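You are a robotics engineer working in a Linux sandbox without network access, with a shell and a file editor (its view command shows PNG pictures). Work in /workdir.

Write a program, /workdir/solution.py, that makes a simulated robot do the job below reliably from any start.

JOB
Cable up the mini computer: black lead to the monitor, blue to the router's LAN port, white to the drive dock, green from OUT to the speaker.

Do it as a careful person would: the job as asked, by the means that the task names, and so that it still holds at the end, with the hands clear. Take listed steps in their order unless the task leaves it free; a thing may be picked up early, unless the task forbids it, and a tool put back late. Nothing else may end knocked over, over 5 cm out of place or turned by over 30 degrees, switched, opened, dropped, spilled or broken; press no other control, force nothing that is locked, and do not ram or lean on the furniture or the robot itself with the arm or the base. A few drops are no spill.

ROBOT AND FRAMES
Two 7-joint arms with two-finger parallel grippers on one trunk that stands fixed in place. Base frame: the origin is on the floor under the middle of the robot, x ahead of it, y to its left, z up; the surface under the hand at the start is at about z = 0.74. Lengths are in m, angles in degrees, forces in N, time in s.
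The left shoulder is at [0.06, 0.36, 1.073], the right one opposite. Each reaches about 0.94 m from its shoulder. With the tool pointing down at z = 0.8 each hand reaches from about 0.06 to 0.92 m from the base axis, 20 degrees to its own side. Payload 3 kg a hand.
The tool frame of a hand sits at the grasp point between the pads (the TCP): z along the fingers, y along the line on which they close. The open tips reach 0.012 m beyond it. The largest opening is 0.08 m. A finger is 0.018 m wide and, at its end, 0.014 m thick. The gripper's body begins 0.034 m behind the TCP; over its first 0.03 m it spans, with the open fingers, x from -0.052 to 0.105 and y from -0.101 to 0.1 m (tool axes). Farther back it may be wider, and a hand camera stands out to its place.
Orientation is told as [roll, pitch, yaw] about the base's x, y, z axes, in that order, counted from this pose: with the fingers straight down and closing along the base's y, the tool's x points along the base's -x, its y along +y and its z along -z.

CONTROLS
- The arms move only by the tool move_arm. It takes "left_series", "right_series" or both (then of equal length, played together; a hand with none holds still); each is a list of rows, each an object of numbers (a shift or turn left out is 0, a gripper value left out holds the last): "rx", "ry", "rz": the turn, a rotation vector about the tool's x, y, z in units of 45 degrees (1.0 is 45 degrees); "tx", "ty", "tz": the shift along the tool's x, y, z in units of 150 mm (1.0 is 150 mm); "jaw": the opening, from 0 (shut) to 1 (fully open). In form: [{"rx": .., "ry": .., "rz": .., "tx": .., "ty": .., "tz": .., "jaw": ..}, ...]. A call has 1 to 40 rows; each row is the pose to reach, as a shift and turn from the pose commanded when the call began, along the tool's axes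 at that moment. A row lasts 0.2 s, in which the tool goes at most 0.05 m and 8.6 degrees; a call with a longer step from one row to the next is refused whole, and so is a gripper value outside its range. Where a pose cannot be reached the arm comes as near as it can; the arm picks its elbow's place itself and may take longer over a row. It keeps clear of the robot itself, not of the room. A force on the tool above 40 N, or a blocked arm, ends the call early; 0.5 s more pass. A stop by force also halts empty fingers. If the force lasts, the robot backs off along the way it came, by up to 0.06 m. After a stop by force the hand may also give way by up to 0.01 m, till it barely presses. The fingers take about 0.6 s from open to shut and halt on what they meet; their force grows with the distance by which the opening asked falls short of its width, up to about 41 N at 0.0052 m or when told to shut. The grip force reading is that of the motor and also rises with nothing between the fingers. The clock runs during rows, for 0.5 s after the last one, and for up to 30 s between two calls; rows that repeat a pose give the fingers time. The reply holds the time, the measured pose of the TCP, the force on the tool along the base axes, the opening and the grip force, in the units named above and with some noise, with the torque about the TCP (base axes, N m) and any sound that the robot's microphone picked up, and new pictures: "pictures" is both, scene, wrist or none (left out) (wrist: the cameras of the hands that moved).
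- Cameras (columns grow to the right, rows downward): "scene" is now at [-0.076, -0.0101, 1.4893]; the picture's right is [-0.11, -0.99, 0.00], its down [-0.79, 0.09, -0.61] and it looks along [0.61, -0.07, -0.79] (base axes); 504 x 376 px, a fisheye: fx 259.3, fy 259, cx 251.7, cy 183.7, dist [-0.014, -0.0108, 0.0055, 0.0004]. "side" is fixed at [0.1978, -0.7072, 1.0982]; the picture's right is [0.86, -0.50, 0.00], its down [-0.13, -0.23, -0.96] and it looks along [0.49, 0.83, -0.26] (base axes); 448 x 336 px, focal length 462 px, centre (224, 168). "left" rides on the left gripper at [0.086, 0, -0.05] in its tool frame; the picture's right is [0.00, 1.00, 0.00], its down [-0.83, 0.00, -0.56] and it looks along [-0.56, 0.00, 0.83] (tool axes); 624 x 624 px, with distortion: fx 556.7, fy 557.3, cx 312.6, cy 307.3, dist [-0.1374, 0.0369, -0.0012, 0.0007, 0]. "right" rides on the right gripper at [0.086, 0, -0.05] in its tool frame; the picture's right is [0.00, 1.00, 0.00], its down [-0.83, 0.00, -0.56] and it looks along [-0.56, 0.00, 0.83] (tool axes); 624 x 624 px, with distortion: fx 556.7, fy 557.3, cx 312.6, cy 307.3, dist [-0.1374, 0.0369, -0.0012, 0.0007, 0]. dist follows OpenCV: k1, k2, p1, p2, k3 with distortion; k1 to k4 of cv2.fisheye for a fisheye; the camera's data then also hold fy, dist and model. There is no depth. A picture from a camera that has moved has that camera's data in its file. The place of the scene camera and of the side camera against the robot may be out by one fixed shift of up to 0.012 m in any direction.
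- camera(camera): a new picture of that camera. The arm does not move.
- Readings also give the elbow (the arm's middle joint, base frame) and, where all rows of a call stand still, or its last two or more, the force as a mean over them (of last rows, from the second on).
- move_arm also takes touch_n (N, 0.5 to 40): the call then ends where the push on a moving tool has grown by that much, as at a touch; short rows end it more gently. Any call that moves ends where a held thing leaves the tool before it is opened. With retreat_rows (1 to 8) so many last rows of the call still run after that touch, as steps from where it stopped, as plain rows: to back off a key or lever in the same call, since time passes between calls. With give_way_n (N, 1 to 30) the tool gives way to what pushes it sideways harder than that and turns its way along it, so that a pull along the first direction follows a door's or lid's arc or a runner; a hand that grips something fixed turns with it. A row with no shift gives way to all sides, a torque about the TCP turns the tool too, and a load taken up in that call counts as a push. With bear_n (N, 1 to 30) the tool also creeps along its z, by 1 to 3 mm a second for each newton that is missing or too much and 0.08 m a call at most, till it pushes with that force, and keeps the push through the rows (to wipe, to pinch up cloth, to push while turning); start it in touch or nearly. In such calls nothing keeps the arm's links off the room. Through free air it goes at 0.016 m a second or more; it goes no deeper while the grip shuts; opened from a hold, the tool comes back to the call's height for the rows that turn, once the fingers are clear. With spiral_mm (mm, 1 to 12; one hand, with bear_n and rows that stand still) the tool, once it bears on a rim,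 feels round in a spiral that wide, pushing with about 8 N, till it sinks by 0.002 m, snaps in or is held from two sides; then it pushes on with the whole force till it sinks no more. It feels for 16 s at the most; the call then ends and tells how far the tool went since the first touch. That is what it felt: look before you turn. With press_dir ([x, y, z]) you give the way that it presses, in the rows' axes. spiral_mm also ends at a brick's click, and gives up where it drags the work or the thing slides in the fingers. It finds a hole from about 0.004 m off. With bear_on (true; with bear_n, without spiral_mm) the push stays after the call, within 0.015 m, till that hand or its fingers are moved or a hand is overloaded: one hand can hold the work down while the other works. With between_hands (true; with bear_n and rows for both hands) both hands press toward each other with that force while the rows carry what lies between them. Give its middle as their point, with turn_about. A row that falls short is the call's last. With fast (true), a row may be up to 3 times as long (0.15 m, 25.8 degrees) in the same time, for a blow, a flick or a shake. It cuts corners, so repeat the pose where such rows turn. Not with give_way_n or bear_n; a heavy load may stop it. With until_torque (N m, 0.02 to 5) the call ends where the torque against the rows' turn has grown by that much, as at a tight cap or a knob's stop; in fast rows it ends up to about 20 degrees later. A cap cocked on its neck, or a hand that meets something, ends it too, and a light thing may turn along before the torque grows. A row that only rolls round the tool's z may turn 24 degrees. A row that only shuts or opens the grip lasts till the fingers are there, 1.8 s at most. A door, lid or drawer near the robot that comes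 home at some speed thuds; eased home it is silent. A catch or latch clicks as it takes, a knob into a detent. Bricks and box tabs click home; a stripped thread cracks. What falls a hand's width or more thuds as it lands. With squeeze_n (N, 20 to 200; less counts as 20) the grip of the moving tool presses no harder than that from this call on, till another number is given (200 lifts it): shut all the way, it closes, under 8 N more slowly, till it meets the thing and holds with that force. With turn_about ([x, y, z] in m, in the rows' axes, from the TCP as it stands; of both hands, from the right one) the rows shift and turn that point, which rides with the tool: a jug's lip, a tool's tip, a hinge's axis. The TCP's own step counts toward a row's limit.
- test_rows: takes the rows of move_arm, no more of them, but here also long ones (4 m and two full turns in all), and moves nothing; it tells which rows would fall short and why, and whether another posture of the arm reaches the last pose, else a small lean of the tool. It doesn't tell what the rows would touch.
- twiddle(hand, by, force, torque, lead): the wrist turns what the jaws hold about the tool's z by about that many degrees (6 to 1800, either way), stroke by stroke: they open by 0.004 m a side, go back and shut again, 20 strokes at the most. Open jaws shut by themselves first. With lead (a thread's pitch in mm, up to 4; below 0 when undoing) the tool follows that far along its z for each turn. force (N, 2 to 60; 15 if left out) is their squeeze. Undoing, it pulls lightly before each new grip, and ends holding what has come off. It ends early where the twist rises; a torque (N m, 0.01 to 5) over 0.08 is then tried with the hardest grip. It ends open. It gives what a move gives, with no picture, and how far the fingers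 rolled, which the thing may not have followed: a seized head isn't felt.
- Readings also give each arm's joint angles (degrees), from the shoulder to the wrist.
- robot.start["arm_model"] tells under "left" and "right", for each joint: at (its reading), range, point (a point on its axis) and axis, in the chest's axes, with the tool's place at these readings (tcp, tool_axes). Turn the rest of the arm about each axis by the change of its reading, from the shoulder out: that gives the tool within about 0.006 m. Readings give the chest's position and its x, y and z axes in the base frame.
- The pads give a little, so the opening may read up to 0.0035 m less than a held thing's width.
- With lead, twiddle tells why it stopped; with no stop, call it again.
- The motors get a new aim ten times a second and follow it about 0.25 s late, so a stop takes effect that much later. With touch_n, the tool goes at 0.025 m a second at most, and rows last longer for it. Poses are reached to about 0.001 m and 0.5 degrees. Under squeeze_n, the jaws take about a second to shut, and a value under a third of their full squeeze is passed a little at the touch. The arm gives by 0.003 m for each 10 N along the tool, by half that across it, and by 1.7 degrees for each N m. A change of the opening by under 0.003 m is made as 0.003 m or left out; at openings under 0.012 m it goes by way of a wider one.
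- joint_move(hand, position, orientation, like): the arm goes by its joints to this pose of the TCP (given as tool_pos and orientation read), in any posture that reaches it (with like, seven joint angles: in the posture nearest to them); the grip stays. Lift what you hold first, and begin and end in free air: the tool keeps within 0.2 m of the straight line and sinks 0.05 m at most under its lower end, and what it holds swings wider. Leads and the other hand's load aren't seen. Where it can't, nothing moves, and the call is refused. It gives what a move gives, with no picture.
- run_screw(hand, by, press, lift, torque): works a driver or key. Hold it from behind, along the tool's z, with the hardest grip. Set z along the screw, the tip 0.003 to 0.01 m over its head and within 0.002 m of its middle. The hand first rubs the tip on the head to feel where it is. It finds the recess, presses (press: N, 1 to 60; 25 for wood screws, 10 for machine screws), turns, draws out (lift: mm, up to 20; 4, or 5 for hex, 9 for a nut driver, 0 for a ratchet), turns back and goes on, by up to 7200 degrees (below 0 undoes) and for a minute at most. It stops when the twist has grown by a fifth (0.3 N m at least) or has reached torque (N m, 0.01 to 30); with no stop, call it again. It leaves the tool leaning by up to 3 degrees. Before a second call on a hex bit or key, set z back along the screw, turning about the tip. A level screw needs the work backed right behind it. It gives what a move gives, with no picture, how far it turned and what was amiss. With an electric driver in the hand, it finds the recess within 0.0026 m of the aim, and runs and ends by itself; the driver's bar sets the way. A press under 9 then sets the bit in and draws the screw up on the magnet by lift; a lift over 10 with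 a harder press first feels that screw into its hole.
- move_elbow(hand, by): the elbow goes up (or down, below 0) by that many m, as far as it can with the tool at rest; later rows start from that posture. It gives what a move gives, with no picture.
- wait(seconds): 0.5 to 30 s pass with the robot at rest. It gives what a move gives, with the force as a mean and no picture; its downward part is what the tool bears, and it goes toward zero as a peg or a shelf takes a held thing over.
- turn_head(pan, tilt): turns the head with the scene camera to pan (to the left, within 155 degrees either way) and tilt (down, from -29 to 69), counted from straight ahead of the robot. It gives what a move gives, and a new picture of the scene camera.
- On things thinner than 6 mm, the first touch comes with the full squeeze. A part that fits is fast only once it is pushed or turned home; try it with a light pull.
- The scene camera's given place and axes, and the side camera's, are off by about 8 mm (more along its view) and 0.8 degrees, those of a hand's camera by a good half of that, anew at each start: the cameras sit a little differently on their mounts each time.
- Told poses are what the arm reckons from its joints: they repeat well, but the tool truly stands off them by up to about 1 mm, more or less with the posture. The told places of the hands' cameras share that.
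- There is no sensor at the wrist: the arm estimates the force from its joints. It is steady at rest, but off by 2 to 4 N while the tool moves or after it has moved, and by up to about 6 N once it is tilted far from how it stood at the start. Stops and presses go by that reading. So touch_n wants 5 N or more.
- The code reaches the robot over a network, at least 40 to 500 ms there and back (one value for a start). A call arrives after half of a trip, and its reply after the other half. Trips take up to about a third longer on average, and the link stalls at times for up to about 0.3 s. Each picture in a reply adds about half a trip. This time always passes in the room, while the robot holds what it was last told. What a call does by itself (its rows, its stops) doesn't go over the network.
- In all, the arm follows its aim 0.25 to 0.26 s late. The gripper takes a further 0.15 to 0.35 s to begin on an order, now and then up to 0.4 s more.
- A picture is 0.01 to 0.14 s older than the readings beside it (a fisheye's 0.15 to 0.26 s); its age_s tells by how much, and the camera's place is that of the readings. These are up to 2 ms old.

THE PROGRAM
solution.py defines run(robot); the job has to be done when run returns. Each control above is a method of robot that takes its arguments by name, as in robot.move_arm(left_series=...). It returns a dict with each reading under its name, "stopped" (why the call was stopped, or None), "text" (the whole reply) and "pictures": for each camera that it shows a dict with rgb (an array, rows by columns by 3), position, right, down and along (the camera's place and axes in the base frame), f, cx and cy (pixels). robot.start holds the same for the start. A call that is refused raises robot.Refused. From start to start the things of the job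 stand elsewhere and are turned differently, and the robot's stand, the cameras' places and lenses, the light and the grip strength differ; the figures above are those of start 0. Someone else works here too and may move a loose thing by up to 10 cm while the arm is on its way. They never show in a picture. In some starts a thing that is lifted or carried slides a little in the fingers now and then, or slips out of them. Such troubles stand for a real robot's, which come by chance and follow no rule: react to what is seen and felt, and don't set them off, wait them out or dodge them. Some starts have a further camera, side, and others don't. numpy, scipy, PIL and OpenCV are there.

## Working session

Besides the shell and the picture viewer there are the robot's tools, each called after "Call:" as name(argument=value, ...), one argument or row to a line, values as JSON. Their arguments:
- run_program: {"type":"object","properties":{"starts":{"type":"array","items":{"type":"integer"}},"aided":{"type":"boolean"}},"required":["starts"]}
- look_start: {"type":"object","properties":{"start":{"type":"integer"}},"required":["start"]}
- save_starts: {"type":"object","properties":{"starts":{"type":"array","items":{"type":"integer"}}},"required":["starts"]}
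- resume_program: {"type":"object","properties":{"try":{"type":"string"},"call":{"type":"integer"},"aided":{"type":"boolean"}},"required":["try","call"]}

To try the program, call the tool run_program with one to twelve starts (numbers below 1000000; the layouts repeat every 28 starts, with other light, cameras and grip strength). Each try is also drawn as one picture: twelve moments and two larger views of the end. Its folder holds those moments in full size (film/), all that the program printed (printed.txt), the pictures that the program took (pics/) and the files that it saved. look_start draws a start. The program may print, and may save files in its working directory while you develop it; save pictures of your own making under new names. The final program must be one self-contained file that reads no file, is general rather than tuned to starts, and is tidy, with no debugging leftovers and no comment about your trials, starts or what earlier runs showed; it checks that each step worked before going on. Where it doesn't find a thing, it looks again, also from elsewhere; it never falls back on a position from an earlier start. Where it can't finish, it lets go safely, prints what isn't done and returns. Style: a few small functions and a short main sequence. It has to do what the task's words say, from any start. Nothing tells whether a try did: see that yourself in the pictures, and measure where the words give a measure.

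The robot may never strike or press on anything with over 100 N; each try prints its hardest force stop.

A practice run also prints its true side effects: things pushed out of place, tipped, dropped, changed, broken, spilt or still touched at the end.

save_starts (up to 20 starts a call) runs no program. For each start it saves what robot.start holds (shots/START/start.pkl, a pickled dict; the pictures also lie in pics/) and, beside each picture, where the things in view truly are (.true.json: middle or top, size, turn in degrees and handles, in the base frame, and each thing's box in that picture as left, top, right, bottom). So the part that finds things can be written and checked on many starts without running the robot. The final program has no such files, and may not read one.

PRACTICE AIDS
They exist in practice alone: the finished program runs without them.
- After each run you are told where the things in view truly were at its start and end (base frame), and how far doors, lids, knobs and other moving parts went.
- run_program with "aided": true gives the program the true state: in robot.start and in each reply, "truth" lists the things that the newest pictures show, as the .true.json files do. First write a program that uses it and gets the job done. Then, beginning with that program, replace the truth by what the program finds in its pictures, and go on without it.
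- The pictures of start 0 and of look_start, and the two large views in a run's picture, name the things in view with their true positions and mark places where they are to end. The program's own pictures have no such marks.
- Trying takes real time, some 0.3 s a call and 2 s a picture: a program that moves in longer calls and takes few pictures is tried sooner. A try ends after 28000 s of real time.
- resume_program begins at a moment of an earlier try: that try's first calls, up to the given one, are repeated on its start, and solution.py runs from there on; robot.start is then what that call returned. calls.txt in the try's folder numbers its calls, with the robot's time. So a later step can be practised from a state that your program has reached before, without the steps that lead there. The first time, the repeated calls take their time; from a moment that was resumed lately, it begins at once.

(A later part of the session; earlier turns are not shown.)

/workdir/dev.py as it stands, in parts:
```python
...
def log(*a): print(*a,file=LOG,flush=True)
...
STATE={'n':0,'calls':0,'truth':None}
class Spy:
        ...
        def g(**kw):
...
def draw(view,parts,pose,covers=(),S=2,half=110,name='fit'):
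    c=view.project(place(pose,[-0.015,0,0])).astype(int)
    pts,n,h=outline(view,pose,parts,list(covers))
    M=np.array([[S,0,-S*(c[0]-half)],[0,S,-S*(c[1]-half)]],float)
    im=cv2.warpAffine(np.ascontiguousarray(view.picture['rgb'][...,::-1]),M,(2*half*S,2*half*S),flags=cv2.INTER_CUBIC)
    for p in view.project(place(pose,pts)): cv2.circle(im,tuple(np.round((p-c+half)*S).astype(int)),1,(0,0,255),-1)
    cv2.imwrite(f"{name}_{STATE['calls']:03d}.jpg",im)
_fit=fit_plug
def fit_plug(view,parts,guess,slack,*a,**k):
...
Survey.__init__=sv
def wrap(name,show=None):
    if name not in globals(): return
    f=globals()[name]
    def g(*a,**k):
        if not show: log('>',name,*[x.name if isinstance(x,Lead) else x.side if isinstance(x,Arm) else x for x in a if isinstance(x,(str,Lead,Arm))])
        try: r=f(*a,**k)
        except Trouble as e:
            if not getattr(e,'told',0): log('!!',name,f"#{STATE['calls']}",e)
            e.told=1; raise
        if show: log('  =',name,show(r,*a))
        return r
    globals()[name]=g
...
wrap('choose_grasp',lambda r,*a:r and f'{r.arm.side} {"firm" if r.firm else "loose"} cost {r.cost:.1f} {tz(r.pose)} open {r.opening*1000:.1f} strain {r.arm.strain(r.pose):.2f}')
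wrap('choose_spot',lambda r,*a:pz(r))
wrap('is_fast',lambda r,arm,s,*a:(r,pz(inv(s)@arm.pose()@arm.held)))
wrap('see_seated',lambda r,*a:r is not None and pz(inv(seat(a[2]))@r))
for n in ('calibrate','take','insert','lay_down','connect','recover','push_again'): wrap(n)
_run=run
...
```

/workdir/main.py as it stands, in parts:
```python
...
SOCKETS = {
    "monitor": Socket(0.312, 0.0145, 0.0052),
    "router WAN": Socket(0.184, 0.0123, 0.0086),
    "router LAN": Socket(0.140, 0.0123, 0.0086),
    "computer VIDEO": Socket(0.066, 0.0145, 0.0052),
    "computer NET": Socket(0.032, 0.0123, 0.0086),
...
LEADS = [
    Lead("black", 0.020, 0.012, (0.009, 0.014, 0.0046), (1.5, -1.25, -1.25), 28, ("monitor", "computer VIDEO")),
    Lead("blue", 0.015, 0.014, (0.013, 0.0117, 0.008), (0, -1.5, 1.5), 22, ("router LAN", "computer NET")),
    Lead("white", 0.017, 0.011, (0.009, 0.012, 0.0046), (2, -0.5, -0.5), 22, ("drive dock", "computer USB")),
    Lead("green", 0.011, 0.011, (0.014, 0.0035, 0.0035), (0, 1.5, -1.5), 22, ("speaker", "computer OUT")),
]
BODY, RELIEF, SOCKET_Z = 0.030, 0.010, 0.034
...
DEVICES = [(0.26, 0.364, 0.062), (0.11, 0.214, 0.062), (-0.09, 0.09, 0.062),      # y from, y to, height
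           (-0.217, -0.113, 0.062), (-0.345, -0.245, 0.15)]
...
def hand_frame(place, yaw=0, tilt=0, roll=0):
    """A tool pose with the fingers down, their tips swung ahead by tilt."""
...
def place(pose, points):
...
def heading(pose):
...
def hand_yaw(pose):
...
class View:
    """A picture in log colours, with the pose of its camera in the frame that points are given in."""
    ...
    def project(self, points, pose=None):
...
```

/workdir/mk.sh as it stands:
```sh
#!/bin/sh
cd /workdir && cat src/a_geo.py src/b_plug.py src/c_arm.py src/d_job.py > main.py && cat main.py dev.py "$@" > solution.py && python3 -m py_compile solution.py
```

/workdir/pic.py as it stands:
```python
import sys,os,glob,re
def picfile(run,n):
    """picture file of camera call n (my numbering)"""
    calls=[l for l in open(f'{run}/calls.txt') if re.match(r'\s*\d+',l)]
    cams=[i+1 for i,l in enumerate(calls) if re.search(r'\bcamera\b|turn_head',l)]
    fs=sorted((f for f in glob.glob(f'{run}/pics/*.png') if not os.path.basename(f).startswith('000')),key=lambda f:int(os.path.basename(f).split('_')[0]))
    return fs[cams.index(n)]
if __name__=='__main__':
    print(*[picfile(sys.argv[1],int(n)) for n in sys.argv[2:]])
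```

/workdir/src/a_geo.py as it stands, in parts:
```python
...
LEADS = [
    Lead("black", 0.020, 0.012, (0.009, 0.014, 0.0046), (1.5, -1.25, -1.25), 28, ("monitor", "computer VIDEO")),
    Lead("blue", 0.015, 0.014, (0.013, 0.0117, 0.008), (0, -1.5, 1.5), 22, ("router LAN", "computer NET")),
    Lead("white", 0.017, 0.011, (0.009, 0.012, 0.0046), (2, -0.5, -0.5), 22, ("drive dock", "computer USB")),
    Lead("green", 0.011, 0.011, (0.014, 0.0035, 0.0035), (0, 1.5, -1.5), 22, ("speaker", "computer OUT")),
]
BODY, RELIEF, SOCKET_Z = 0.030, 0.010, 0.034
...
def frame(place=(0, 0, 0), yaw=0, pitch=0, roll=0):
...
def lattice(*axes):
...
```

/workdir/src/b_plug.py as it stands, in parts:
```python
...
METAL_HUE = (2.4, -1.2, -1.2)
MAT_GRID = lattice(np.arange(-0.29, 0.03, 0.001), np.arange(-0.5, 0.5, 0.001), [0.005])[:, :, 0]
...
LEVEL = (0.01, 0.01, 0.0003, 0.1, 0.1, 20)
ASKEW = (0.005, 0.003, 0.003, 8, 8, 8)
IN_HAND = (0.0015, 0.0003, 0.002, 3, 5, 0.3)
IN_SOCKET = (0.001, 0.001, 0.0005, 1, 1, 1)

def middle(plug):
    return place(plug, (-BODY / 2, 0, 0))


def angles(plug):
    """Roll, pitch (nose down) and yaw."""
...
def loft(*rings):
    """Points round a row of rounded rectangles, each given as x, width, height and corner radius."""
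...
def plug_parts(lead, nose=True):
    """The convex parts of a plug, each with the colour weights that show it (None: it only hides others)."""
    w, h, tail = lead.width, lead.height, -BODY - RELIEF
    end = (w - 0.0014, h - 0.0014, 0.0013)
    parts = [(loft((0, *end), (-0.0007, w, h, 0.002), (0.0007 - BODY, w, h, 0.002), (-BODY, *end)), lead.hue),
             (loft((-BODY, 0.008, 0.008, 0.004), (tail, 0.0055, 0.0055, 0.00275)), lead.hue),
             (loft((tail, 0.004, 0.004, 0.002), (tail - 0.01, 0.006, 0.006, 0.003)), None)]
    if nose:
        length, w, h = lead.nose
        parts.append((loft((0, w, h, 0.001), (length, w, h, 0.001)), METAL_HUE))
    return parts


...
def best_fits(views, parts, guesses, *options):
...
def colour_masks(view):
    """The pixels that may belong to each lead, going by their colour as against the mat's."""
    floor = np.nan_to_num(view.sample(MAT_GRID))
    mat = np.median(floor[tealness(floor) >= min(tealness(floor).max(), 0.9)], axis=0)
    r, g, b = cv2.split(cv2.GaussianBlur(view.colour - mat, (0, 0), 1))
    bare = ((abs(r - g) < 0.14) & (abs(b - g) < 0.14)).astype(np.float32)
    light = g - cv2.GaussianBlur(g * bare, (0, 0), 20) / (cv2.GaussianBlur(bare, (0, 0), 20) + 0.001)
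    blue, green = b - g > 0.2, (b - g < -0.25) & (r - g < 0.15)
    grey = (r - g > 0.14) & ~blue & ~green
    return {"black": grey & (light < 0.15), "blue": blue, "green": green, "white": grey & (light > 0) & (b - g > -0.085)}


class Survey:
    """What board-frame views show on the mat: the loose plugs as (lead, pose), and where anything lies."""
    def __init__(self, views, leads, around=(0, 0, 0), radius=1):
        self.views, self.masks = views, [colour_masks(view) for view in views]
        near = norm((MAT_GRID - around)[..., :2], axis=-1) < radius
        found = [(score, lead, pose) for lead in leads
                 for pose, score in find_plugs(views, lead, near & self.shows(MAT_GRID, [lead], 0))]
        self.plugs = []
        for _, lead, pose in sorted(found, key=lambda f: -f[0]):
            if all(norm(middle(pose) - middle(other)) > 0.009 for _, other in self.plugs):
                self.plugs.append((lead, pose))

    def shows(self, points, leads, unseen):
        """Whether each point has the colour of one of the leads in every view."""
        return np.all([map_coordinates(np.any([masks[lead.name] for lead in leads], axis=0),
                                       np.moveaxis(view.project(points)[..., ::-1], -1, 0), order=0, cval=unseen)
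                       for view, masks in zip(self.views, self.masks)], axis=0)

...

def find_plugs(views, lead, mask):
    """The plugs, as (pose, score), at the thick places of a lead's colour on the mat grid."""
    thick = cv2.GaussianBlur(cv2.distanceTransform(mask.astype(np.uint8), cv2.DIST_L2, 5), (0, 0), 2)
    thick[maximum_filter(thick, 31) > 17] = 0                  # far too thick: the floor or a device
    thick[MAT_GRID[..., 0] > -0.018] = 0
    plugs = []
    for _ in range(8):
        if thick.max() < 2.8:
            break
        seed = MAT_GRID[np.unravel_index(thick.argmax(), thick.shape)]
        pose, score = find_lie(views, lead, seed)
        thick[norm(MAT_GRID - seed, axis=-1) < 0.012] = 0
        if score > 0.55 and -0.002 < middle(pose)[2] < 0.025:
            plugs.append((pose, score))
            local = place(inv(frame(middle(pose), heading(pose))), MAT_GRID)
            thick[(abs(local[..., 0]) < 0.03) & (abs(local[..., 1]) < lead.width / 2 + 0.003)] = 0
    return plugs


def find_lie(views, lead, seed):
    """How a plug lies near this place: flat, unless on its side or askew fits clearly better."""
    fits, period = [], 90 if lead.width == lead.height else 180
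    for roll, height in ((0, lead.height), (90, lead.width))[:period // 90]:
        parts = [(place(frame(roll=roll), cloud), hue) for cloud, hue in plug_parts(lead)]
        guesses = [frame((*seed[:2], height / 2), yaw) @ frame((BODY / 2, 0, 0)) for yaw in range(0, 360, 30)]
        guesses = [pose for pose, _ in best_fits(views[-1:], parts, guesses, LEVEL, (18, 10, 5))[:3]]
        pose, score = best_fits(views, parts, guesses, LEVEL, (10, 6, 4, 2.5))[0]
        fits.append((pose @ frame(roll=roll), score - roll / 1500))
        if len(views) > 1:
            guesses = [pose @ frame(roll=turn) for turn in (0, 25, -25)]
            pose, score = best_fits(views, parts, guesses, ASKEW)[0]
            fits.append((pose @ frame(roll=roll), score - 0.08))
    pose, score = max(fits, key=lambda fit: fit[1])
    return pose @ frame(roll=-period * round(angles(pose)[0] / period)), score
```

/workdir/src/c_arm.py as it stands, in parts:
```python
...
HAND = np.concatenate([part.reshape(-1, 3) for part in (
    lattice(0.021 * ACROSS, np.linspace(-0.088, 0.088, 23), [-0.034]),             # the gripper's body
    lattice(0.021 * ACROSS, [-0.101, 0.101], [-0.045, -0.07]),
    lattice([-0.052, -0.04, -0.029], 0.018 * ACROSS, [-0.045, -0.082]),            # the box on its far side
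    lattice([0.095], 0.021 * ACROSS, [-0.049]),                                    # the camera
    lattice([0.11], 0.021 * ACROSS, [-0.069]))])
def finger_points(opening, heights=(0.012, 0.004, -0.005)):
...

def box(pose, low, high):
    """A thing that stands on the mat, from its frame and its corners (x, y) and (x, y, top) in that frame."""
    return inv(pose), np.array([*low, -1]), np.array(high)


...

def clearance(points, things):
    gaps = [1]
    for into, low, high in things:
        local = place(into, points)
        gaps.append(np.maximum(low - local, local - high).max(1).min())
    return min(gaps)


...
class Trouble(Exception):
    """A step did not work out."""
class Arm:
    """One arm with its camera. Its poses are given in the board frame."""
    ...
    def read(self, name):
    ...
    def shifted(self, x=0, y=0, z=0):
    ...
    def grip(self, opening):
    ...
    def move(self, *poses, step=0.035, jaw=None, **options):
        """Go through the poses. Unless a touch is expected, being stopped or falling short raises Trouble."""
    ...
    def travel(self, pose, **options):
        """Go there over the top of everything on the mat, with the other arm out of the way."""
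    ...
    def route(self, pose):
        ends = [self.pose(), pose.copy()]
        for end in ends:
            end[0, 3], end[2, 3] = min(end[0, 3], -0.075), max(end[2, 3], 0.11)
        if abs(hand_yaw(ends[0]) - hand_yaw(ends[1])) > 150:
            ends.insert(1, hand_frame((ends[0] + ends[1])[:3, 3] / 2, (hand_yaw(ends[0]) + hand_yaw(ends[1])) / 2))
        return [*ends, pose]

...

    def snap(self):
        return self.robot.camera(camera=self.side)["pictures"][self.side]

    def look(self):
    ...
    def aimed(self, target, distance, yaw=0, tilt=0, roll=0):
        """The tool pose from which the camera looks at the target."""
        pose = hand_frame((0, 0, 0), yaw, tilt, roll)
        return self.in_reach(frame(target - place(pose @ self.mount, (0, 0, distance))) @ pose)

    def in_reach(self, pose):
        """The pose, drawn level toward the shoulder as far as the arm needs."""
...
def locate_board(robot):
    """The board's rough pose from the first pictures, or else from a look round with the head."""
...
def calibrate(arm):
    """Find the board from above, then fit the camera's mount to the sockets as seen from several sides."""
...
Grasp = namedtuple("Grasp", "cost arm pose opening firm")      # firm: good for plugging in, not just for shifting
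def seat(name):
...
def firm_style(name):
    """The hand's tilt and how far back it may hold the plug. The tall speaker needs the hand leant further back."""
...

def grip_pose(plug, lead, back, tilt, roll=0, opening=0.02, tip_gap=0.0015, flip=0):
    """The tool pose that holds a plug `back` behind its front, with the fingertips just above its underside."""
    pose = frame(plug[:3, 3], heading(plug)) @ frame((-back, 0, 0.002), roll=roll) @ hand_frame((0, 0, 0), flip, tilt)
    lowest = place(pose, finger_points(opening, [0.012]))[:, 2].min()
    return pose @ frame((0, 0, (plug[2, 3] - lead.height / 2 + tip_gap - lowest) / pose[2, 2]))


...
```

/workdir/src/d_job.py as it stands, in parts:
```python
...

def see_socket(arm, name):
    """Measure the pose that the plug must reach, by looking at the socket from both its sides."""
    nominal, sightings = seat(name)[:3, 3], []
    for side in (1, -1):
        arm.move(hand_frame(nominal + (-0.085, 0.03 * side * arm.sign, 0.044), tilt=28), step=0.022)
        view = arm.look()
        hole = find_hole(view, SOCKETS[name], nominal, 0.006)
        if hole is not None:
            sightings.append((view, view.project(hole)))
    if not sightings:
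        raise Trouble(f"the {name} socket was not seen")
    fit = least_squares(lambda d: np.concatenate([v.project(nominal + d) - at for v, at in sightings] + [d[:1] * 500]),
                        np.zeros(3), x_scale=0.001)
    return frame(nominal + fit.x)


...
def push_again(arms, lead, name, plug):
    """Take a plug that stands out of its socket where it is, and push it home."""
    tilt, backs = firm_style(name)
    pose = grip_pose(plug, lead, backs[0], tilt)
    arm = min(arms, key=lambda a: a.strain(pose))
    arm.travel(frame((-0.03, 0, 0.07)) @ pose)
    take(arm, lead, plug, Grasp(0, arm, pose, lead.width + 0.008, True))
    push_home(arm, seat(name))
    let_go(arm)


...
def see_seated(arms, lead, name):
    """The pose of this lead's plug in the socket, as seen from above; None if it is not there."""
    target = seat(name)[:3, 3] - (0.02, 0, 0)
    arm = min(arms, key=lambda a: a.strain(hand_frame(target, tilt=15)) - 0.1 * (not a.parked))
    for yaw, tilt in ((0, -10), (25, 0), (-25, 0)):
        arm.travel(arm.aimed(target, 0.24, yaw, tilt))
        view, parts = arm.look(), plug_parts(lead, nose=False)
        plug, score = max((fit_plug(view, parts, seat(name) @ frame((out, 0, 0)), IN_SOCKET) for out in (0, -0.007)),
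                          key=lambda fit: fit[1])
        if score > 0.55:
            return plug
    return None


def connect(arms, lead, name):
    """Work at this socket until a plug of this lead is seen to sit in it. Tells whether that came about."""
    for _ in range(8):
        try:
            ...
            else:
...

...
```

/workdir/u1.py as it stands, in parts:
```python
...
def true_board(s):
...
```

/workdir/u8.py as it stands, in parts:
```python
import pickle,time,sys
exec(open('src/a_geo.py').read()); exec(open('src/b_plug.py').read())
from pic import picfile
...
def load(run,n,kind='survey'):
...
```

```bash
cd /workdir && python3 - <<'E'
p='src/a_geo.py'; s=open(p).read()
s=s.replace('(0.009, 0.014, 0.0046)','(0.0085, 0.0143, 0.0046)').replace('(0.013, 0.0117, 0.008)','(0.012, 0.012, 0.008)').replace('(0.009, 0.012, 0.0046)','(0.0085, 0.012, 0.0046)').replace('(0.014, 0.0035, 0.0035)','(0.0135, 0.0035, 0.0035)')
open(p,'w').write(s)
p='src/b_plug.py'; s=open(p).read()
s=s.replace('''    if nose:
        length, w, h = lead.nose
        parts.append((loft((0, w, h, 0.001), (length, w, h, 0.001)), METAL_HUE))
''','''    if nose:                                  # its sides mirror the mat, so that only its top shows
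        length, w, h = lead.nose
        parts.append((lattice([0, length], [-w / 2, w / 2], [h / 2 if w != h else 0]).reshape(-1, 3), METAL_HUE))
''')
i=s.index('def find_lie')
s=s[:i]+'''def find_lie(views, lead, seed):
    """How a plug lies near this place: flat, unless on its side or askew fits clearly better."""
    length, width, height = lead.nose
    on_side = lead._replace(width=lead.height, height=lead.width, nose=(length, height, width))
    fits, period = [], 90 if on_side == lead else 180
    for roll, shape in ((0, lead), (90, on_side))[:period // 90]:
        parts = plug_parts(shape)
        guesses = [frame((*seed[:2], shape.height / 2), yaw) @ frame((BODY / 2, 0, 0)) for yaw in range(0, 360, 30)]
        guesses = [pose for pose, _ in best_fits(views[-1:], parts, guesses, LEVEL, (18, 10, 5))[:3]]
        pose, score = best_fits(views, parts, guesses, LEVEL, (10, 6, 4, 2.5))[0]
        fits.append((pose @ frame(roll=roll), score - roll / 1500))
        if len(views) > 1 and score < 0.9:
            pose, score = best_fits(views, parts, [pose @ frame(roll=turn) for turn in (0, 25, -25)], ASKEW)[0]
            fits.append((pose @ frame(roll=roll), score - 0.08))
    pose, score = max(fits, key=lambda fit: fit[1])
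    return pose @ frame(roll=-period * round(angles(pose)[0] / period)), score
'''
open(p,'w').write(s)
E
python3 u8.py
```

```text
      black [0.98, 0.94]
      blue [1.0, 1.0]
      white [0.88, 0.89, 0.7]
      green [0.99, 0.99]
runs/013_start3 (32,) 3.0s
    black [-100.8, 83.7, 5.9] [0, 0, -90]
    black [-58.7, 84.0, 5.9] [0, 0, -90]
    blue [-176.6, 84.9, 7.0] [0, 0, -90]
    blue [-134.4, 84.9, 7.0] [0, 0, -90]
    green [-100.3, -86.2, 5.4] [0, 0, 90]
    green [-58.3, -86.1, 5.4] [0, 0, 90]
    white [-176.6, -85.5, 5.6] [0, 0, 90]
    white [-134.4, -85.7, 5.6] [0, 0, 90]
      black [0.98, 0.83]
      blue [0.78, 0.97]
      white [0.59, 0.59]
      green [0.94, 0.79]
runs/013_start3 (32, 34) 2.7s
    black [-100.3, 84.5, 5.4] [0, 0, -90]
    black [-58.2, 84.5, 5.3] [0, 0, -90]
    blue [-176.2, 85.0, 6.7] [0, 0, -90]
    blue [-134.1, 85.0, 6.9] [0, 0, -90]
    green [-100.4, -86.2, 5.4] [0, 0, 89]
    green [-58.2, -85.9, 5.4] [0, 0, 90]
    white [-176.4, -85.1, 5.4] [0, 0, 90]
    white [-134.3, -84.7, 5.5] [0, 0, 91]
      black [0.86, 0.75]
      blue [0.9, 1.0]
      white [0.88, 0.89, 0.57]
      green [0.99, 0.99]
runs/013_start3 (46,) 3.5s
    black [-108.2, 16.9, 5.8] [0, 0, -67]
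    black [-103.9, 76.8, 5.9] [0, 0, -63]
    blue [-176.6, 84.9, 6.9] [0, 0, -90]
    blue [-134.1, 84.3, 7.1] [0, 0, -86]
    green [-100.4, -86.0, 5.4] [0, 0, 90]
    green [-58.4, -85.9, 5.4] [0, 0, 90]
    white [-176.6, -85.6, 5.6] [0, 0, 90]
    white [-134.5, -85.3, 5.6] [0, 0, 90]
    white [-96.7, 70.7, 5.4] [0, 0, -61]
      black [0.84, 0.92]
      blue [0.79, 0.89]
      white [0.88, 0.73]
      green [0.99]
runs/013_start3 (46, 48) 5.1s
    black [-107.8, 14.9, 5.0] [1, 12, -61]
    black [-101.6, 76.5, 2.2] [5, -4, -64]
    blue [-175.8, 85.1, 6.8] [0, 0, -90]
    blue [-133.5, 84.6, 6.9] [0, 0, -86]
    green [-57.8, -85.8, 5.2] [0, 0, 90]
    white [-175.9, -84.8, 5.5] [0, 0, 90]
    white [-134.1, -83.7, 5.3] [0, 0, 90]
      black [0.75]
      blue [0.91, 1.0]
      white [0.87, 0.85]
      green [0.99, 1.0]
runs/013_start3 (77,) 2.7s
    black [-117.2, 71.0, 9.9] [-90, 0, -74]
    blue [-176.7, 84.9, 6.9] [0, 0, -90]
    blue [-133.8, 84.5, 7.1] [0, 0, -86]
    green [-100.5, -86.0, 5.4] [0, 0, 90]
    green [-58.6, -85.9, 5.4] [0, 0, 90]
    white [-176.7, -85.1, 5.6] [0, 0, 90]
    white [-134.6, -85.4, 5.6] [0, 0, 90]
      black [0.68]
      blue [0.91, 0.83]
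      white [0.69, 0.69]
      green [0.91, 0.99]
runs/013_start3 (152, 155) 3.5s
    black [-116.0, 70.9, 9.3] [89, 1, -74]
    blue [-175.7, 84.9, 6.9] [0, 0, -90]
    blue [-132.6, 84.1, 7.0] [7, 3, -86]
    green [-99.8, -85.7, 5.5] [0, 0, 90]
    green [-57.9, -85.7, 5.4] [0, 0, 90]
    white [-176.1, -85.0, 5.5] [0, 0, 90]
    white [-134.0, -85.1, 5.5] [0, 0, 90]
      black [0.75]
      blue [0.89, 0.98]
      white [0.81, 0.83]
      green [0.79, 0.93]
runs/013_start3 (257, 259) 3.2s
    black [-116.1, 70.4, 8.5] [90, 0, -74]
    blue [-175.9, 84.8, 6.8] [0, 0, -90]
    blue [-133.3, 84.6, 7.1] [0, 0, -86]
    green [-99.7, -86.1, 5.3] [0, 0, 90]
    green [-57.9, -86.5, 5.4] [0, 0, 90]
    white [-176.0, -85.0, 5.4] [0, 0, 90]
    white [-134.0, -85.9, 5.6] [0, 0, 90]
      black [0.92]
      blue [0.96, 0.87]
      white [0.73, 0.88]
      green [0.99]
runs/013_start13 (75, 77) 3.3s
    black [-109.5, 24.1, 5.1] [1, 11, -54]
    blue [-176.8, 86.0, 6.6] [0, 0, -89]
    blue [-134.7, 81.7, 6.8] [0, 0, -90]
    green [-58.2, -85.3, 5.2] [0, 0, 90]
    white [-176.6, -84.4, 5.5] [-2, 4, 90]
    white [-134.5, -85.1, 4.7] [2, 4, 89]
      black [0.65]
      blue [1.0, 0.92]
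      white [0.87, 0.87]
      green [1.0, 1.0]
runs/013_start13 (119,) 2.5s
    black [-106.8, 61.6, 5.8] [0, 0, -35]
    blue [-176.8, 85.5, 6.9] [0, 0, -89]
    blue [-134.8, 81.3, 7.0] [0, 0, -90]
    green [-100.6, -85.2, 5.4] [0, 0, 90]
    green [-58.6, -85.3, 5.4] [0, 0, 90]
    white [-176.9, -84.3, 5.6] [0, 0, 90]
    white [-134.8, -84.9, 5.5] [0, 0, 90]
      black [0.86]
      blue [0.97, 0.91]
      white [0.71]
      green [1.0]
runs/013_start13 (119, 121) 2.7s
    black [-104.7, 59.5, 5.2] [1, 15, -31]
    blue [-176.8, 86.1, 7.0] [0, 0, -89]
    blue [-134.7, 81.7, 6.9] [0, 0, -90]
    green [-100.6, -85.1, 5.3] [0, 0, 90]
    white [-134.8, -82.7, 5.4] [0, 0, 90]
      black [0.85]
      blue [0.88, 1.0]
      white [0.59]
      green [0.78, 0.99]
runs/013_start13 (185, 187) 4.7s
    black [-109.0, 62.8, 5.5] [0, 16, -26]
    blue [-176.6, 85.9, 6.7] [0, 0, -89]
    blue [-134.8, 82.0, 6.8] [0, 0, -92]
    green [-100.9, -85.1, 5.3] [0, 0, 90]
    green [-58.8, -84.9, 5.3] [0, 0, 90]
    white [-135.0, -82.8, 5.4] [0, 0, 91]
```

```bash
cd /workdir && python3 - <<'E'
p='src/c_arm.py'; s=open(p).read()
i=s.index('def box('); j=s.index('def clearance')
s=s[:i]+'''def box(low, high, pose=np.eye(4)):
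    return inv(pose), np.array(low), np.array(high)


def plug_box(lead, pose):
    w, h = lead.width / 2, lead.height / 2
    return box((-BODY - RELIEF / 2, -w, -h), (lead.nose[0], w, h), pose)


EQUIPMENT = [box((0, low, -1), (0.1, high, top)) for low, high, top in DEVICES] + [
    box((-0.007, -0.35, -1), (0, 0.37, 0.008)),                                    # the cradles' lips
    box((0.06, -0.35, -1), (0.1, 0.37, 0.2))]                                      # screen, aerials, drive


'''+s[j:]
s=s.replace('''min(end[0, 3], -0.075), max(end[2, 3], 0.11)''','''min(end[0, 3], -0.11), max(end[2, 3], 0.1)''')
s=s.replace('''        pose = hand_frame((0, 0, 0), yaw, tilt, roll)
        return self.in_reach(frame(target - place(pose @ self.mount, (0, 0, distance))) @ pose)
''','''        turned = hand_frame((0, 0, 0), yaw, tilt, roll)
        for far in np.arange(distance, 0.6, 0.02):
            pose = self.in_reach(frame(target - place(turned @ self.mount, (0, 0, far))) @ turned)
            if clearance(place(pose, np.r_[HAND, finger_points(0.03)]), EQUIPMENT) > 0.015:
                break
        return pose
''')
s=s.replace('''    def snap(self):''','''    def raise_elbow(self):
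        """The elbow wanders to one side over many moves: bring it back above the arm."""
        j = self.read("joint angles")
        if abs(j[2]) > 25:
            with suppress(self.robot.Refused):
                self.reading = self.robot.joint_move(
                    hand=self.side, position=self.read("tool_pos").tolist(), orientation=self.read("orientation").tolist(),
                    like=np.array([j[0] + j[2], j[1], 0, j[3], 0, j[5], j[6]]).tolist())

    def snap(self):''')
i=s.index('def grip_pose')
s=s[:i]+'''def grip_pose(hold, tilt, roll=0, opening=0.02, tip_gap=0.0015):
    """The tool pose for a frame on a plug's axis, with the fingertips just past that axis or just above the mat."""
    pose = hold @ frame(roll=roll) @ hand_frame((0, 0, 0), 0, tilt)
    lowest = place(pose, finger_points(opening, [0.012]))[:, 2].min()
    return pose @ frame((0, 0, min((tip_gap - lowest) / pose[2, 2], -0.008)))


def section(lead, pose):
    """The width of a plug's body at this pose in the tool frame, and how far the pads reach past its upper edges."""
    corners = place(pose, lattice([-BODY / 2], np.array([-1, 1]) * (lead.width / 2 - 0.002),
                                  np.array([-1, 1]) * (lead.height / 2 - 0.002)).reshape(-1, 3))
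    upper = corners[corners[:, 2].argsort()[:2]]
    return np.ptp(corners[:, 1]) + 0.004, 0.012 - upper[:, 2].max() if abs(np.diff(upper[:, 1])) > 0.005 else 0


def grip_options(plug, lead, name):
    """Ways to hold a plug as (cost, pose, opening, firm). Near the devices the hand must roll away from them."""
    tilt, backs = firm_style(name)
    ways = [(300 * abs(back - backs[0]), plug @ frame((-back, 0, 0)), tilt, roll, 0.0015, True)
            for back, roll in product(backs, range(-6, 7))]
    ways += [(15 + 300 * abs(back - 0.015) + 500 * gap + flip / 90,
              frame(place(plug, (-back, 0, 0)), heading(plug) + flip), 0, roll, gap, False)
             for back, flip, roll, gap in product((0.015, 0.022, 0.009), (0, 180), range(-20, 21, 4), (0.001, 0.0045, 0.015))]
    for (cost, hold, tilt, roll, gap, firm), play in product(ways, (0.003, 0.005, 0.008)):
        opening = section(lead, inv(grip_pose(hold, tilt, roll)) @ plug)[0] + play
        pose = grip_pose(hold, tilt, roll, opening, gap)
        if firm or section(lead, inv(pose) @ plug)[1] > 0.001:
            yield cost + 0.25 * abs(roll) - 250 * min(play, 0.006), pose, opening, firm


def choose_grasp(arms, survey, lead, plug, name):
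    """The best way for one of the arms to take this plug; None if there is no room for any."""
    others = [plug_box(*thing) for thing in survey.plugs if thing[1] is not plug]
    others += [plug_box(other, seat(used)) for other in LEADS for used in other.sockets if used in arms[0].used]
    grasps = []
    for cost, pose, opening, firm in grip_options(plug, lead, name):
        hand_room = clearance(place(pose, HAND), EQUIPMENT + others)
        finger_room = clearance(place(pose, finger_points(opening)), EQUIPMENT + others)
        tips = place(pose, finger_points(opening + 0.002, [0.012]))
        if hand_room < 0.002 or finger_room < -0.001 or place(pose, HAND)[:, 2].min() < 0.015:
            continue
        cost += 100 * survey.clutter(tips) * (1 if tips[:, 2].min() < 0.003 else 0.3)
        cost -= 1000 * (min(hand_room, 0.004) + min(finger_room, 0.003))
        for arm in arms:
            strain = max(arm.strain(pose), arm.strain(seat(name) @ inv(plug) @ pose) if firm else 0)
            if strain < 1:
                grasps.append(Grasp(cost + 10 * max(strain, 0.85), arm, pose, opening, firm))
    return min(grasps, key=lambda grasp: grasp.cost, default=None)


def release_pose(spot, held):
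    """The tool pose that sets a held plug down at the spot, or tips it toward that as far as the hand can roll."""
    fingers = inv(held)[:3, 2]
    roll = np.degrees(np.arctan2(fingers[1], -fingers[2]))
    pose = spot @ frame(roll=np.clip(roll, -38, 38) - roll) @ inv(held)
    lowest = place(pose, np.r_[HAND, finger_points(0.026)])[:, 2].min()
    return frame((0, 0, max(0.002 - lowest, 0.001))) @ pose, abs(roll)


def choose_release(arm, survey, plug, name):
    """Where to put down a held plug, close to where it lay, so that a hand can then take it firmly."""
    tilt, backs = firm_style(name)
    ground = lattice(np.arange(-0.054, 0.012, 0.003), np.arange(-0.027, 0.028, 0.003), [0]).reshape(-1, 3)
    own = [box((-0.06, -0.018, -1), (0.03, 0.018, 1), frame(middle(plug), heading(plug)))]
    choices = []
    for x, y, turn, flip in product(np.arange(-0.15, -0.06, 0.01), np.arange(-0.12, 0.121, 0.015), range(-60, 61, 15), (0, 180)):
        spot = frame((x, np.clip(middle(plug)[1] + y, -0.35, 0.35), arm.lead.height / 2), heading(plug) + turn)
        spot = spot @ frame((BODY / 2, 0, 0))
        pose, roll = release_pose(spot @ frame(roll=flip), arm.held)
        if roll > 110:
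            continue
        regrip = grip_pose(spot @ frame((-backs[0], 0, 0)), tilt)
        strain = min(max(a.strain(regrip), a.strain(seat(name) @ inv(spot) @ regrip)) for a in (arm, arm.other))
        room = min(clearance(place(p, HAND), EQUIPMENT) for p in (regrip, pose))
        points = place(spot, ground)
        cost = 200 * survey.clutter(points[distances(points, own) > 0]) + 200 * norm(middle(spot) - middle(plug))
        cost += 0.1 * abs(turn) + 0.02 * abs(heading(spot)) + 0.2 * roll + 5000 * max(0.008 - room, 0)
        choices.append((cost + 500 * (max(strain - 0.96, 0) + max(arm.strain(pose) - 0.98, 0)), pose))
    return min(choices, key=lambda choice: choice[0])[1]
'''
s=s.replace('''def clearance(points, things):
    gaps = [1]
    for into, low, high in things:
        local = place(into, points)
        gaps.append(np.maximum(low - local, local - high).max(1).min())
    return min(gaps)
''','''def distances(points, boxes):
    """How far each point stays outside all the boxes; below 0 inside one."""
    into, low, high = (np.array(part) for part in zip(*boxes))
    local = points @ into[:, :3, :3].transpose(0, 2, 1) + into[:, None, :3, 3]
    return np.maximum(low[:, None] - local, local - high[:, None]).max(2).min(0)


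def clearance(points, boxes):
    return distances(points, boxes).min()
''')
open(p,'w').write(s)

p='src/b_plug.py'; s=open(p).read()
s=s.replace('''        self.views, self.masks = views, [colour_masks(view) for view in views]
        near = norm((MAT_GRID - around)[..., :2], axis=-1) < radius
        found = [(score, lead, pose) for lead in leads
                 for pose, score in find_plugs(views, lead, near & self.shows(MAT_GRID, [lead], 0))]
''','''        self.views, self.masks = views, [colour_masks(view) for view in views]
        near = norm((MAT_GRID - around)[..., :2], axis=-1) < radius
        found = [(score, lead, pose) for lead in leads
                 for pose, score in find_plugs(views, lead, near & self.shows(MAT_GRID, lead.name, 0))]
''')
i=s.index('    def shows'); j=s.index('def find_plugs')
s=s[:i]+'''    def shows(self, points, name, unseen):
        """Whether each point lies on the mask of this name in every view."""
        return np.all([map_coordinates(masks[name], np.moveaxis(view.project(points)[..., ::-1], -1, 0), order=0, cval=unseen)
                       for view, masks in zip(self.views, self.masks)], axis=0)

    def clutter(self, points):
        """The share of these points at which something may lie."""
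        return self.shows(points, "any", 1).mean()


'''+s[j:]
s=s.replace('''    return {"black": grey & (light < 0.15), "blue": blue, "green": green, "white": grey & (light > 0) & (b - g > -0.085)}''',
'''    black, white = grey & (light < 0.15), grey & (light > 0) & (b - g > -0.085)
    return {"black": black, "blue": blue, "white": white, "green": green, "any": black | blue | white | green}''')
open(p,'w').write(s)

p='src/d_job.py'; s=open(p).read()
i=s.index('def middle'); j=s.index('def see_socket')
s=s[:i]+'''def look_at(arm, target, distance, yaw=0, tilt=0):
    arm.travel(arm.aimed(target, distance, yaw, tilt), jaw=0.03)
    if distance > 0.3:
        arm.raise_elbow()
    return arm.look()


def search(arms, lead, name):
    """Look over the mat, from one place after another, for a plug of this lead that can be taken."""
    side = np.sign(SOCKETS[lead.sockets[0]].y)
    for x, y, yaw in [(x, y * side, yaw) for x, yaw in ((-0.11, 0), (-0.15, 30)) for y in (0.08, 0.28, -0.08, -0.28)]:
        arm = arms[0] if y > 0 else arms[1]
        survey = Survey([look_at(arm, (x, y, 0), 0.36, -yaw * arm.sign, -5)], [lead])
        choices = [(choose_grasp(arms, survey, lead, plug, name), plug) for _, plug in survey.plugs]
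        choices = [(not grasp.firm, norm((plug - seat(name))[:3, 3]), grasp, plug) for grasp, plug in choices if grasp]
        if choices:
            return *min(choices, key=lambda choice: choice[:2])[2:], survey
    raise Trouble(f"no loose {lead.name} plug was seen that could be taken")


def inspect(arm, lead, plug, yaw):
    """Look closely at a plug from its side and along it. Gives its pose and the survey of what is round it."""
    target = middle(plug)
    aside = look_at(arm, target, 0.18, yaw - np.copysign(75, yaw if abs(yaw) > 30 else -arm.sign))
    survey = Survey([look_at(arm, target, 0.17, yaw, 8), aside], LEADS, target, 0.065)
    for owner, pose in survey.plugs:
        if owner is lead and norm(middle(pose) - target) < 0.015:
            return pose, survey
    raise Trouble(f"the {lead.name} plug is no longer where it was seen")


def take(arm, lead, plug, grasp):
    """Come down over the plug and shut the jaws on it."""
    arm.move(frame((0, 0, 0.05)) @ grasp.pose, frame((0, 0, 0.024)) @ grasp.pose, jaw=grasp.opening)
    arm.move(frame((0, 0, 0.018)) @ grasp.pose)
    arm.move(grasp.pose, step=0.004, touch_n=7)
    if arm.pose()[2, 3] > grasp.pose[2, 3] + 0.0025:
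        raise Trouble("the fingers came down on something")
    arm.lead, arm.held = lead, inv(grasp.pose) @ plug
    arm.grip(0)
    check_grip(arm, grasp.firm)


def check_grip(arm, firm=True):
    gap, lead = arm.read("finger_gap"), arm.lead
    least, most = (lead.width, lead.width) if firm else (lead.height, np.hypot(lead.width, lead.height))
    if not least - 0.003 < gap < most + 0.0005:
        raise Trouble(f"the {lead.name} plug is not between the fingers")


def carry(arm, *plug_poses):
    arm.move(*[pose @ inv(arm.held) for pose in plug_poses], step=0.022)
    check_grip(arm)


def lift(arm):
    """Raise the held plug off the mat and draw it back to where the hand can turn."""
    plug = arm.pose() @ arm.held
    up = frame((0, 0, 0.024)) @ plug
    carry(arm, frame((0, 0, 0.012)) @ plug, up, frame((min(-0.115 - middle(plug)[0], 0), 0, 0.005)) @ up)


def let_go(arm):
    """Open just enough to free the plug, and draw the hand away."""
    if arm.lead:
        arm.grip(max(arm.read("finger_gap") + 0.0045, 0.0155))
    arm.lead = arm.held = None
    clear = arm.pose() @ frame((0, 0, -0.022))
    arm.move(clear, frame((-0.015, 0, 0.03)) @ clear, step=0.02)


def shift(arm, release):
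    """Lift the held plug a little and put it down with the tool at the release pose."""
    up, over = arm.shifted(z=0.02), frame((0, 0, 0.02)) @ release
    arm.move(up, frame(over[:3, 3] - up[:3, 3]) @ up, over, step=0.015)
    arm.move(release, step=0.006, touch_n=7)
    let_go(arm)


def fetch(arms, lead, name):
    """Take a loose plug of this lead in a firm grip, first shifting it if it lies badly. Gives the arm."""
    for _ in range(4):
        grasp, plug, overview = search(arms, lead, name)
        arm = grasp.arm
        plug, survey = inspect(arm, lead, plug, hand_yaw(grasp.pose))
        grasp = choose_grasp([arm], survey, lead, plug, name)
        if grasp is None:
            continue
        take(arm, lead, plug, grasp)
        if grasp.firm:
            lift(arm)
            return arm
        shift(arm, choose_release(arm, overview, plug, name))
    raise Trouble(f"no firm grip on the {lead.name} plug")


def see_in_hand(arm):
    """Measure how the plug sits in the fingers, with the mat behind it."""
    y = (arm.pose() @ arm.held)[1, 3]
    carry(arm, arm.in_reach(frame((-0.105, y, 0.033), pitch=30) @ inv(arm.held)) @ arm.held)
    half = arm.read("finger_gap") / 2
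    pads = [lattice([-0.009, 0.009], [side * half, side * 0.03], [-0.006, 0.012]).reshape(-1, 3) for side in (-1, 1)]
    views, parts = [View(arm.snap(), arm.mount)], plug_parts(arm.lead, nose=False)
    held, score = fit_plug(views, parts, arm.held, IN_HAND, covers=pads)
    if score < 0.75:
        guesses = [held] + [frame((x, 0, 0.01), pitch=pitch) @ frame((0, 0, -0.01)) @ arm.held
                            for x, pitch in product((0, 0.005, -0.005), (0, 10, -10, 20, -20))]
        held, score = best_fits(views, parts, guesses, IN_HAND, (14, 10, 6, 4, 2.5), pads)[0]
    if score < 0.45:
        raise Trouble(f"the {arm.lead.name} plug sits askew in the fingers")
    arm.held = held


'''+s[j:]
s=s.replace('pose = grip_pose(plug, lead, backs[0], tilt)','pose = grip_pose(plug @ frame((-backs[0], 0, 0)), tilt)')
i=s.index('    for yaw, tilt in ((0, -10), (25, 0)'); j=s.index('def connect')
s=s[:i]+'''    guesses = [seat(name) @ frame((-out, 0, 0)) for out in np.arange(0, lead.nose[0], 0.002)]
    for yaw, tilt in ((0, -10), (25, 0), (-25, 0)):
        views = [look_at(arm, target, 0.24, yaw, tilt)]
        plug, score = best_fits(views, plug_parts(lead, nose=False), guesses, IN_SOCKET, (4, 3, 2.5))[0]
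        if score > 0.45:
            return plug
    return None


'''+s[j:]
open(p,'w').write(s)

p='dev.py'; s=open(p).read()
i=s.index('_fit=fit_plug'); j=s.index('def wrap')
s=s[:i]+'''_look=Arm.snap
def snap(self):
    p=_look(self); n=STATE['calls']; p['n']=n
    pickle.dump(({a:b for a,b in p.items() if a!='rgb'},self.pose()@self.mount,self.mount,self.held,self.board,self.pose()),open(f"survey_{n:03d}.pkl",'wb'))
    return p
Arm.snap=snap
_fit=fit_plug
FITS=[]
def fit_plug(views,parts,guess,slack,reaches=(14,10,6,4,2.5),covers=()):
    r=_fit(views,parts,guess,slack,reaches,covers)
    if slack is IN_HAND or slack is IN_SOCKET: FITS.append((views[0],parts,guess,covers,r,'hand' if slack is IN_HAND else 'seat'))
    return r
def flush():
    for n in sorted({f[0].picture['n'] for f in FITS}):
        F=[f for f in FITS if f[0].picture['n']==n]; v,parts,guess,covers,r,kind=max(F,key=lambda f:f[4][1])
        log('  fit',kind,f"#{n}",'change',pz(inv(F[0][2])@r[0]),'score %.2f (first %.2f of %d)'%(r[1],F[0][4][1],len(F)))
        draw(v,parts,r[0],covers,name=kind)
    FITS.clear()
_sv=Survey.__init__
def sv(self,views,*a):
    _sv(self,views,*a)
    log(f"  survey #{STATE['calls']}",*['%s(%.1f %.1f %.1f|%.0f %.0f %.0f)'%(l.name,*middle(p)*1000,*angles(p)) for l,p in self.plugs])
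Survey.__init__=sv
_re=Arm.raise_elbow
def re_(self):
    a=self.read('joint angles'); n=STATE['calls']; _re(self)
    if STATE['calls']>n: log('  elbow',a.round(),'->',self.read('joint angles').round(),self.reading['stopped'])
Arm.raise_elbow=re_
'''+s[j:]
s=s.replace('''f"{name}_{STATE['calls']:03d}.jpg"''','''f"{name}_{view.picture['n']:03d}.jpg"''')
s=s.replace('''        try: r=f(*a,**k)
        except Trouble as e:
''','''        try: r=f(*a,**k); flush()
        except Trouble as e:
            flush()
''')
s=s.replace("wrap('choose_spot',lambda r,*a:pz(r))","wrap('choose_release',lambda r,arm,*a:'hand '+tz(r)+' plug '+pz(r@arm.held@frame((-BODY/2,0,0))))\nwrap('see_in_hand',lambda r,arm:pz(np.diag([-1.,1,-1,1])@arm.held))")
s=s.replace("'lay_down',","'shift',")
open(p,'w').write(s)
E
cat > x3.py <<'E'
def run(robot):
    t=time.time(); robot=Spy(robot)
    board, used = locate_board(robot), set()
    arms = left, right = Arm(robot, "left", board, used), Arm(robot, "right", board, used)
    left.other, right.other = right, left
    calibrate(left); right.board=left.board
    for name in LEADS[0].sockets: connect(arms,LEADS[0],name)
    for y in (0.08,0.28): Survey([look_at(left,(-0.11,y,0),0.36,0,-5)],LEADS)
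    log('END real %.0f s'%(time.time()-t))
E
./mk.sh x3.py && cat > u12.py <<'E'
import pickle,time
exec(open('main.py').read())
from u1 import true_board
from pic import picfile
exec(open('u8.py').read().split("if __name__")[0].split("from pic import picfile")[1])
class R: pass
r=R(); r.start=pickle.load(open(f'shots/3/start.pkl','rb')); B=true_board(3); used=set()
arms=[Arm(r,s,B,used) for s in ('left','right')]; arms[0].other,arms[1].other=arms[1],arms[0]
def pz(P): return '(%.1f %.1f %.1f | %.1f %.1f %.1f)'%(*(P[:3,3]*1000),*angles(P))
def tz(P): return pz(P@np.diag([-1.,1,-1,1]))
for ns,li,name in (((32,),0,'monitor'),((34,32),0,'monitor'),((155,152),0,'computer VIDEO'),((48,46),0,'monitor'),((82,),3,'computer OUT'),((82,),3,'speaker'),((259,257),1,'router LAN')):
    s=Survey([load('runs/013_start3',k) for k in ns],LEADS)
    ov=Survey([load('runs/013_start3',ns[-1])],[])
    for l,p in s.plugs:
        if l is LEADS[li]:
            t=time.time(); g=choose_grasp(arms,s,l,p,name)
            print(ns,l.name,pz(p@frame((-BODY/2,0,0))),'->',g and (g.arm.side,g.firm,round(g.cost,1),tz(g.pose),round(g.opening*1000,1)),'%.1fs'%(time.time()-t))
            if g and not g.firm:
                t=time.time(); g.arm.lead=l; g.arm.held=inv(g.pose)@p; rel=choose_release(g.arm,ov,p,name)
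                print('      release',tz(rel),'plug',pz(rel@g.arm.held@frame((-BODY/2,0,0))),'%.1fs'%(time.time()-t))
E
python3 u12.py
```

```text
(32,) black (-58.7 84.0 5.9 | -0.0 -0.0 -90.1) -> ('left', False, np.float64(28.8), '(-61.4 84.0 18.4 | 12.0 0.0 -90.1)', np.float64(26.3)) 0.3s
      release (-71.3 21.7 19.5 | 12.0 0.0 -30.1) plug (-70.0 24.0 7.0 | 0.0 0.0 -30.1) 1.9s
(32,) black (-100.8 83.7 5.9 | 0.0 -0.0 -89.6) -> ('left', False, np.float64(28.2), '(-101.6 83.7 18.3 | 4.0 0.0 -89.6)', np.float64(23.5)) 0.4s
      release (-90.6 38.1 19.4 | 4.0 0.0 -44.6) plug (-90.0 38.7 7.0 | 0.0 0.0 -44.6) 2.3s
(34, 32) black (-58.2 84.5 5.3 | -0.0 0.0 -89.9) -> ('left', False, np.float64(19.2), '(-60.9 84.5 18.2 | 12.0 0.0 -89.9)', np.float64(24.3)) 0.3s
      release (-71.4 22.1 19.9 | 12.0 -0.0 -29.9) plug (-70.0 24.5 7.0 | 0.0 0.0 -29.9) 2.6s
(34, 32) black (-100.3 84.5 5.4 | -0.0 0.0 -89.8) -> ('left', True, np.float64(14.4), '(-101.4 93.7 17.6 | 5.2 -14.9 -91.1)', np.float64(23.6)) 0.6s
(155, 152) black (-116.0 70.9 9.3 | 89.5 0.8 -74.0) -> ('left', False, np.float64(32.1), '(-114.4 65.2 27.0 | 0.0 0.0 -74.0)', np.float64(17.2)) 0.4s
      release (-120.8 80.0 119.6 | 142.0 0.6 -89.5) plug (-110.0 85.9 133.6 | -128.5 0.0 -89.0) 2.0s
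(48, 46) black (-107.8 14.9 5.0 | 0.6 12.2 -61.2) -> ('left', True, np.float64(0.3), '(-109.5 17.8 14.2 | 0.5 -2.8 -61.3)', np.float64(28.0)) 0.3s
(48, 46) black (-101.6 76.5 2.2 | 4.9 -4.1 -64.4) -> None 0.2s
(82,) green (-58.4 -85.0 5.5 | -0.0 -0.0 89.1) -> ('left', False, np.float64(20.9), '(-61.0 -85.0 17.8 | 12.0 0.0 -90.9)', np.float64(20.3)) 0.3s
      release (-101.3 -22.8 19.3 | 12.0 -0.0 -150.9) plug (-100.0 -25.0 7.0 | 0.0 0.0 29.1) 2.0s
(82,) green (-100.5 -84.8 5.5 | -0.0 -0.0 89.6) -> ('left', False, np.float64(24.2), '(-101.4 -84.8 18.0 | 4.0 0.0 -90.4)', np.float64(16.5)) 0.2s
      release (-90.6 -39.2 19.0 | 4.0 -0.0 -135.4) plug (-90.0 -39.8 6.5 | 0.0 0.0 44.6) 3.0s
(82,) green (-58.4 -85.0 5.5 | -0.0 -0.0 89.1) -> ('left', False, np.float64(20.9), '(-61.0 -85.0 17.8 | 12.0 0.0 -90.9)', np.float64(20.3)) 0.8s
      release (-101.3 -22.8 19.3 | 12.0 -0.0 -150.9) plug (-100.0 -25.0 7.0 | 0.0 0.0 29.1) 4.3s
(82,) green (-100.5 -84.8 5.5 | -0.0 -0.0 89.6) -> ('left', False, np.float64(24.2), '(-101.4 -84.8 18.0 | 4.0 0.0 -90.4)', np.float64(16.5)) 0.3s
      release (-90.6 -39.2 19.0 | 4.0 -0.0 -135.4) plug (-90.0 -39.8 6.5 | 0.0 0.0 44.6) 2.4s
(259, 257) blue (-175.9 84.8 6.8 | 0.0 0.0 -90.0) -> ('left', True, np.float64(0.1), '(-175.9 90.2 15.4 | 0.0 -15.0 -90.0)', np.float64(23.0)) 0.4s
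(259, 257) blue (-133.3 84.6 7.1 | -0.0 0.0 -86.0) -> None 0.3s
```

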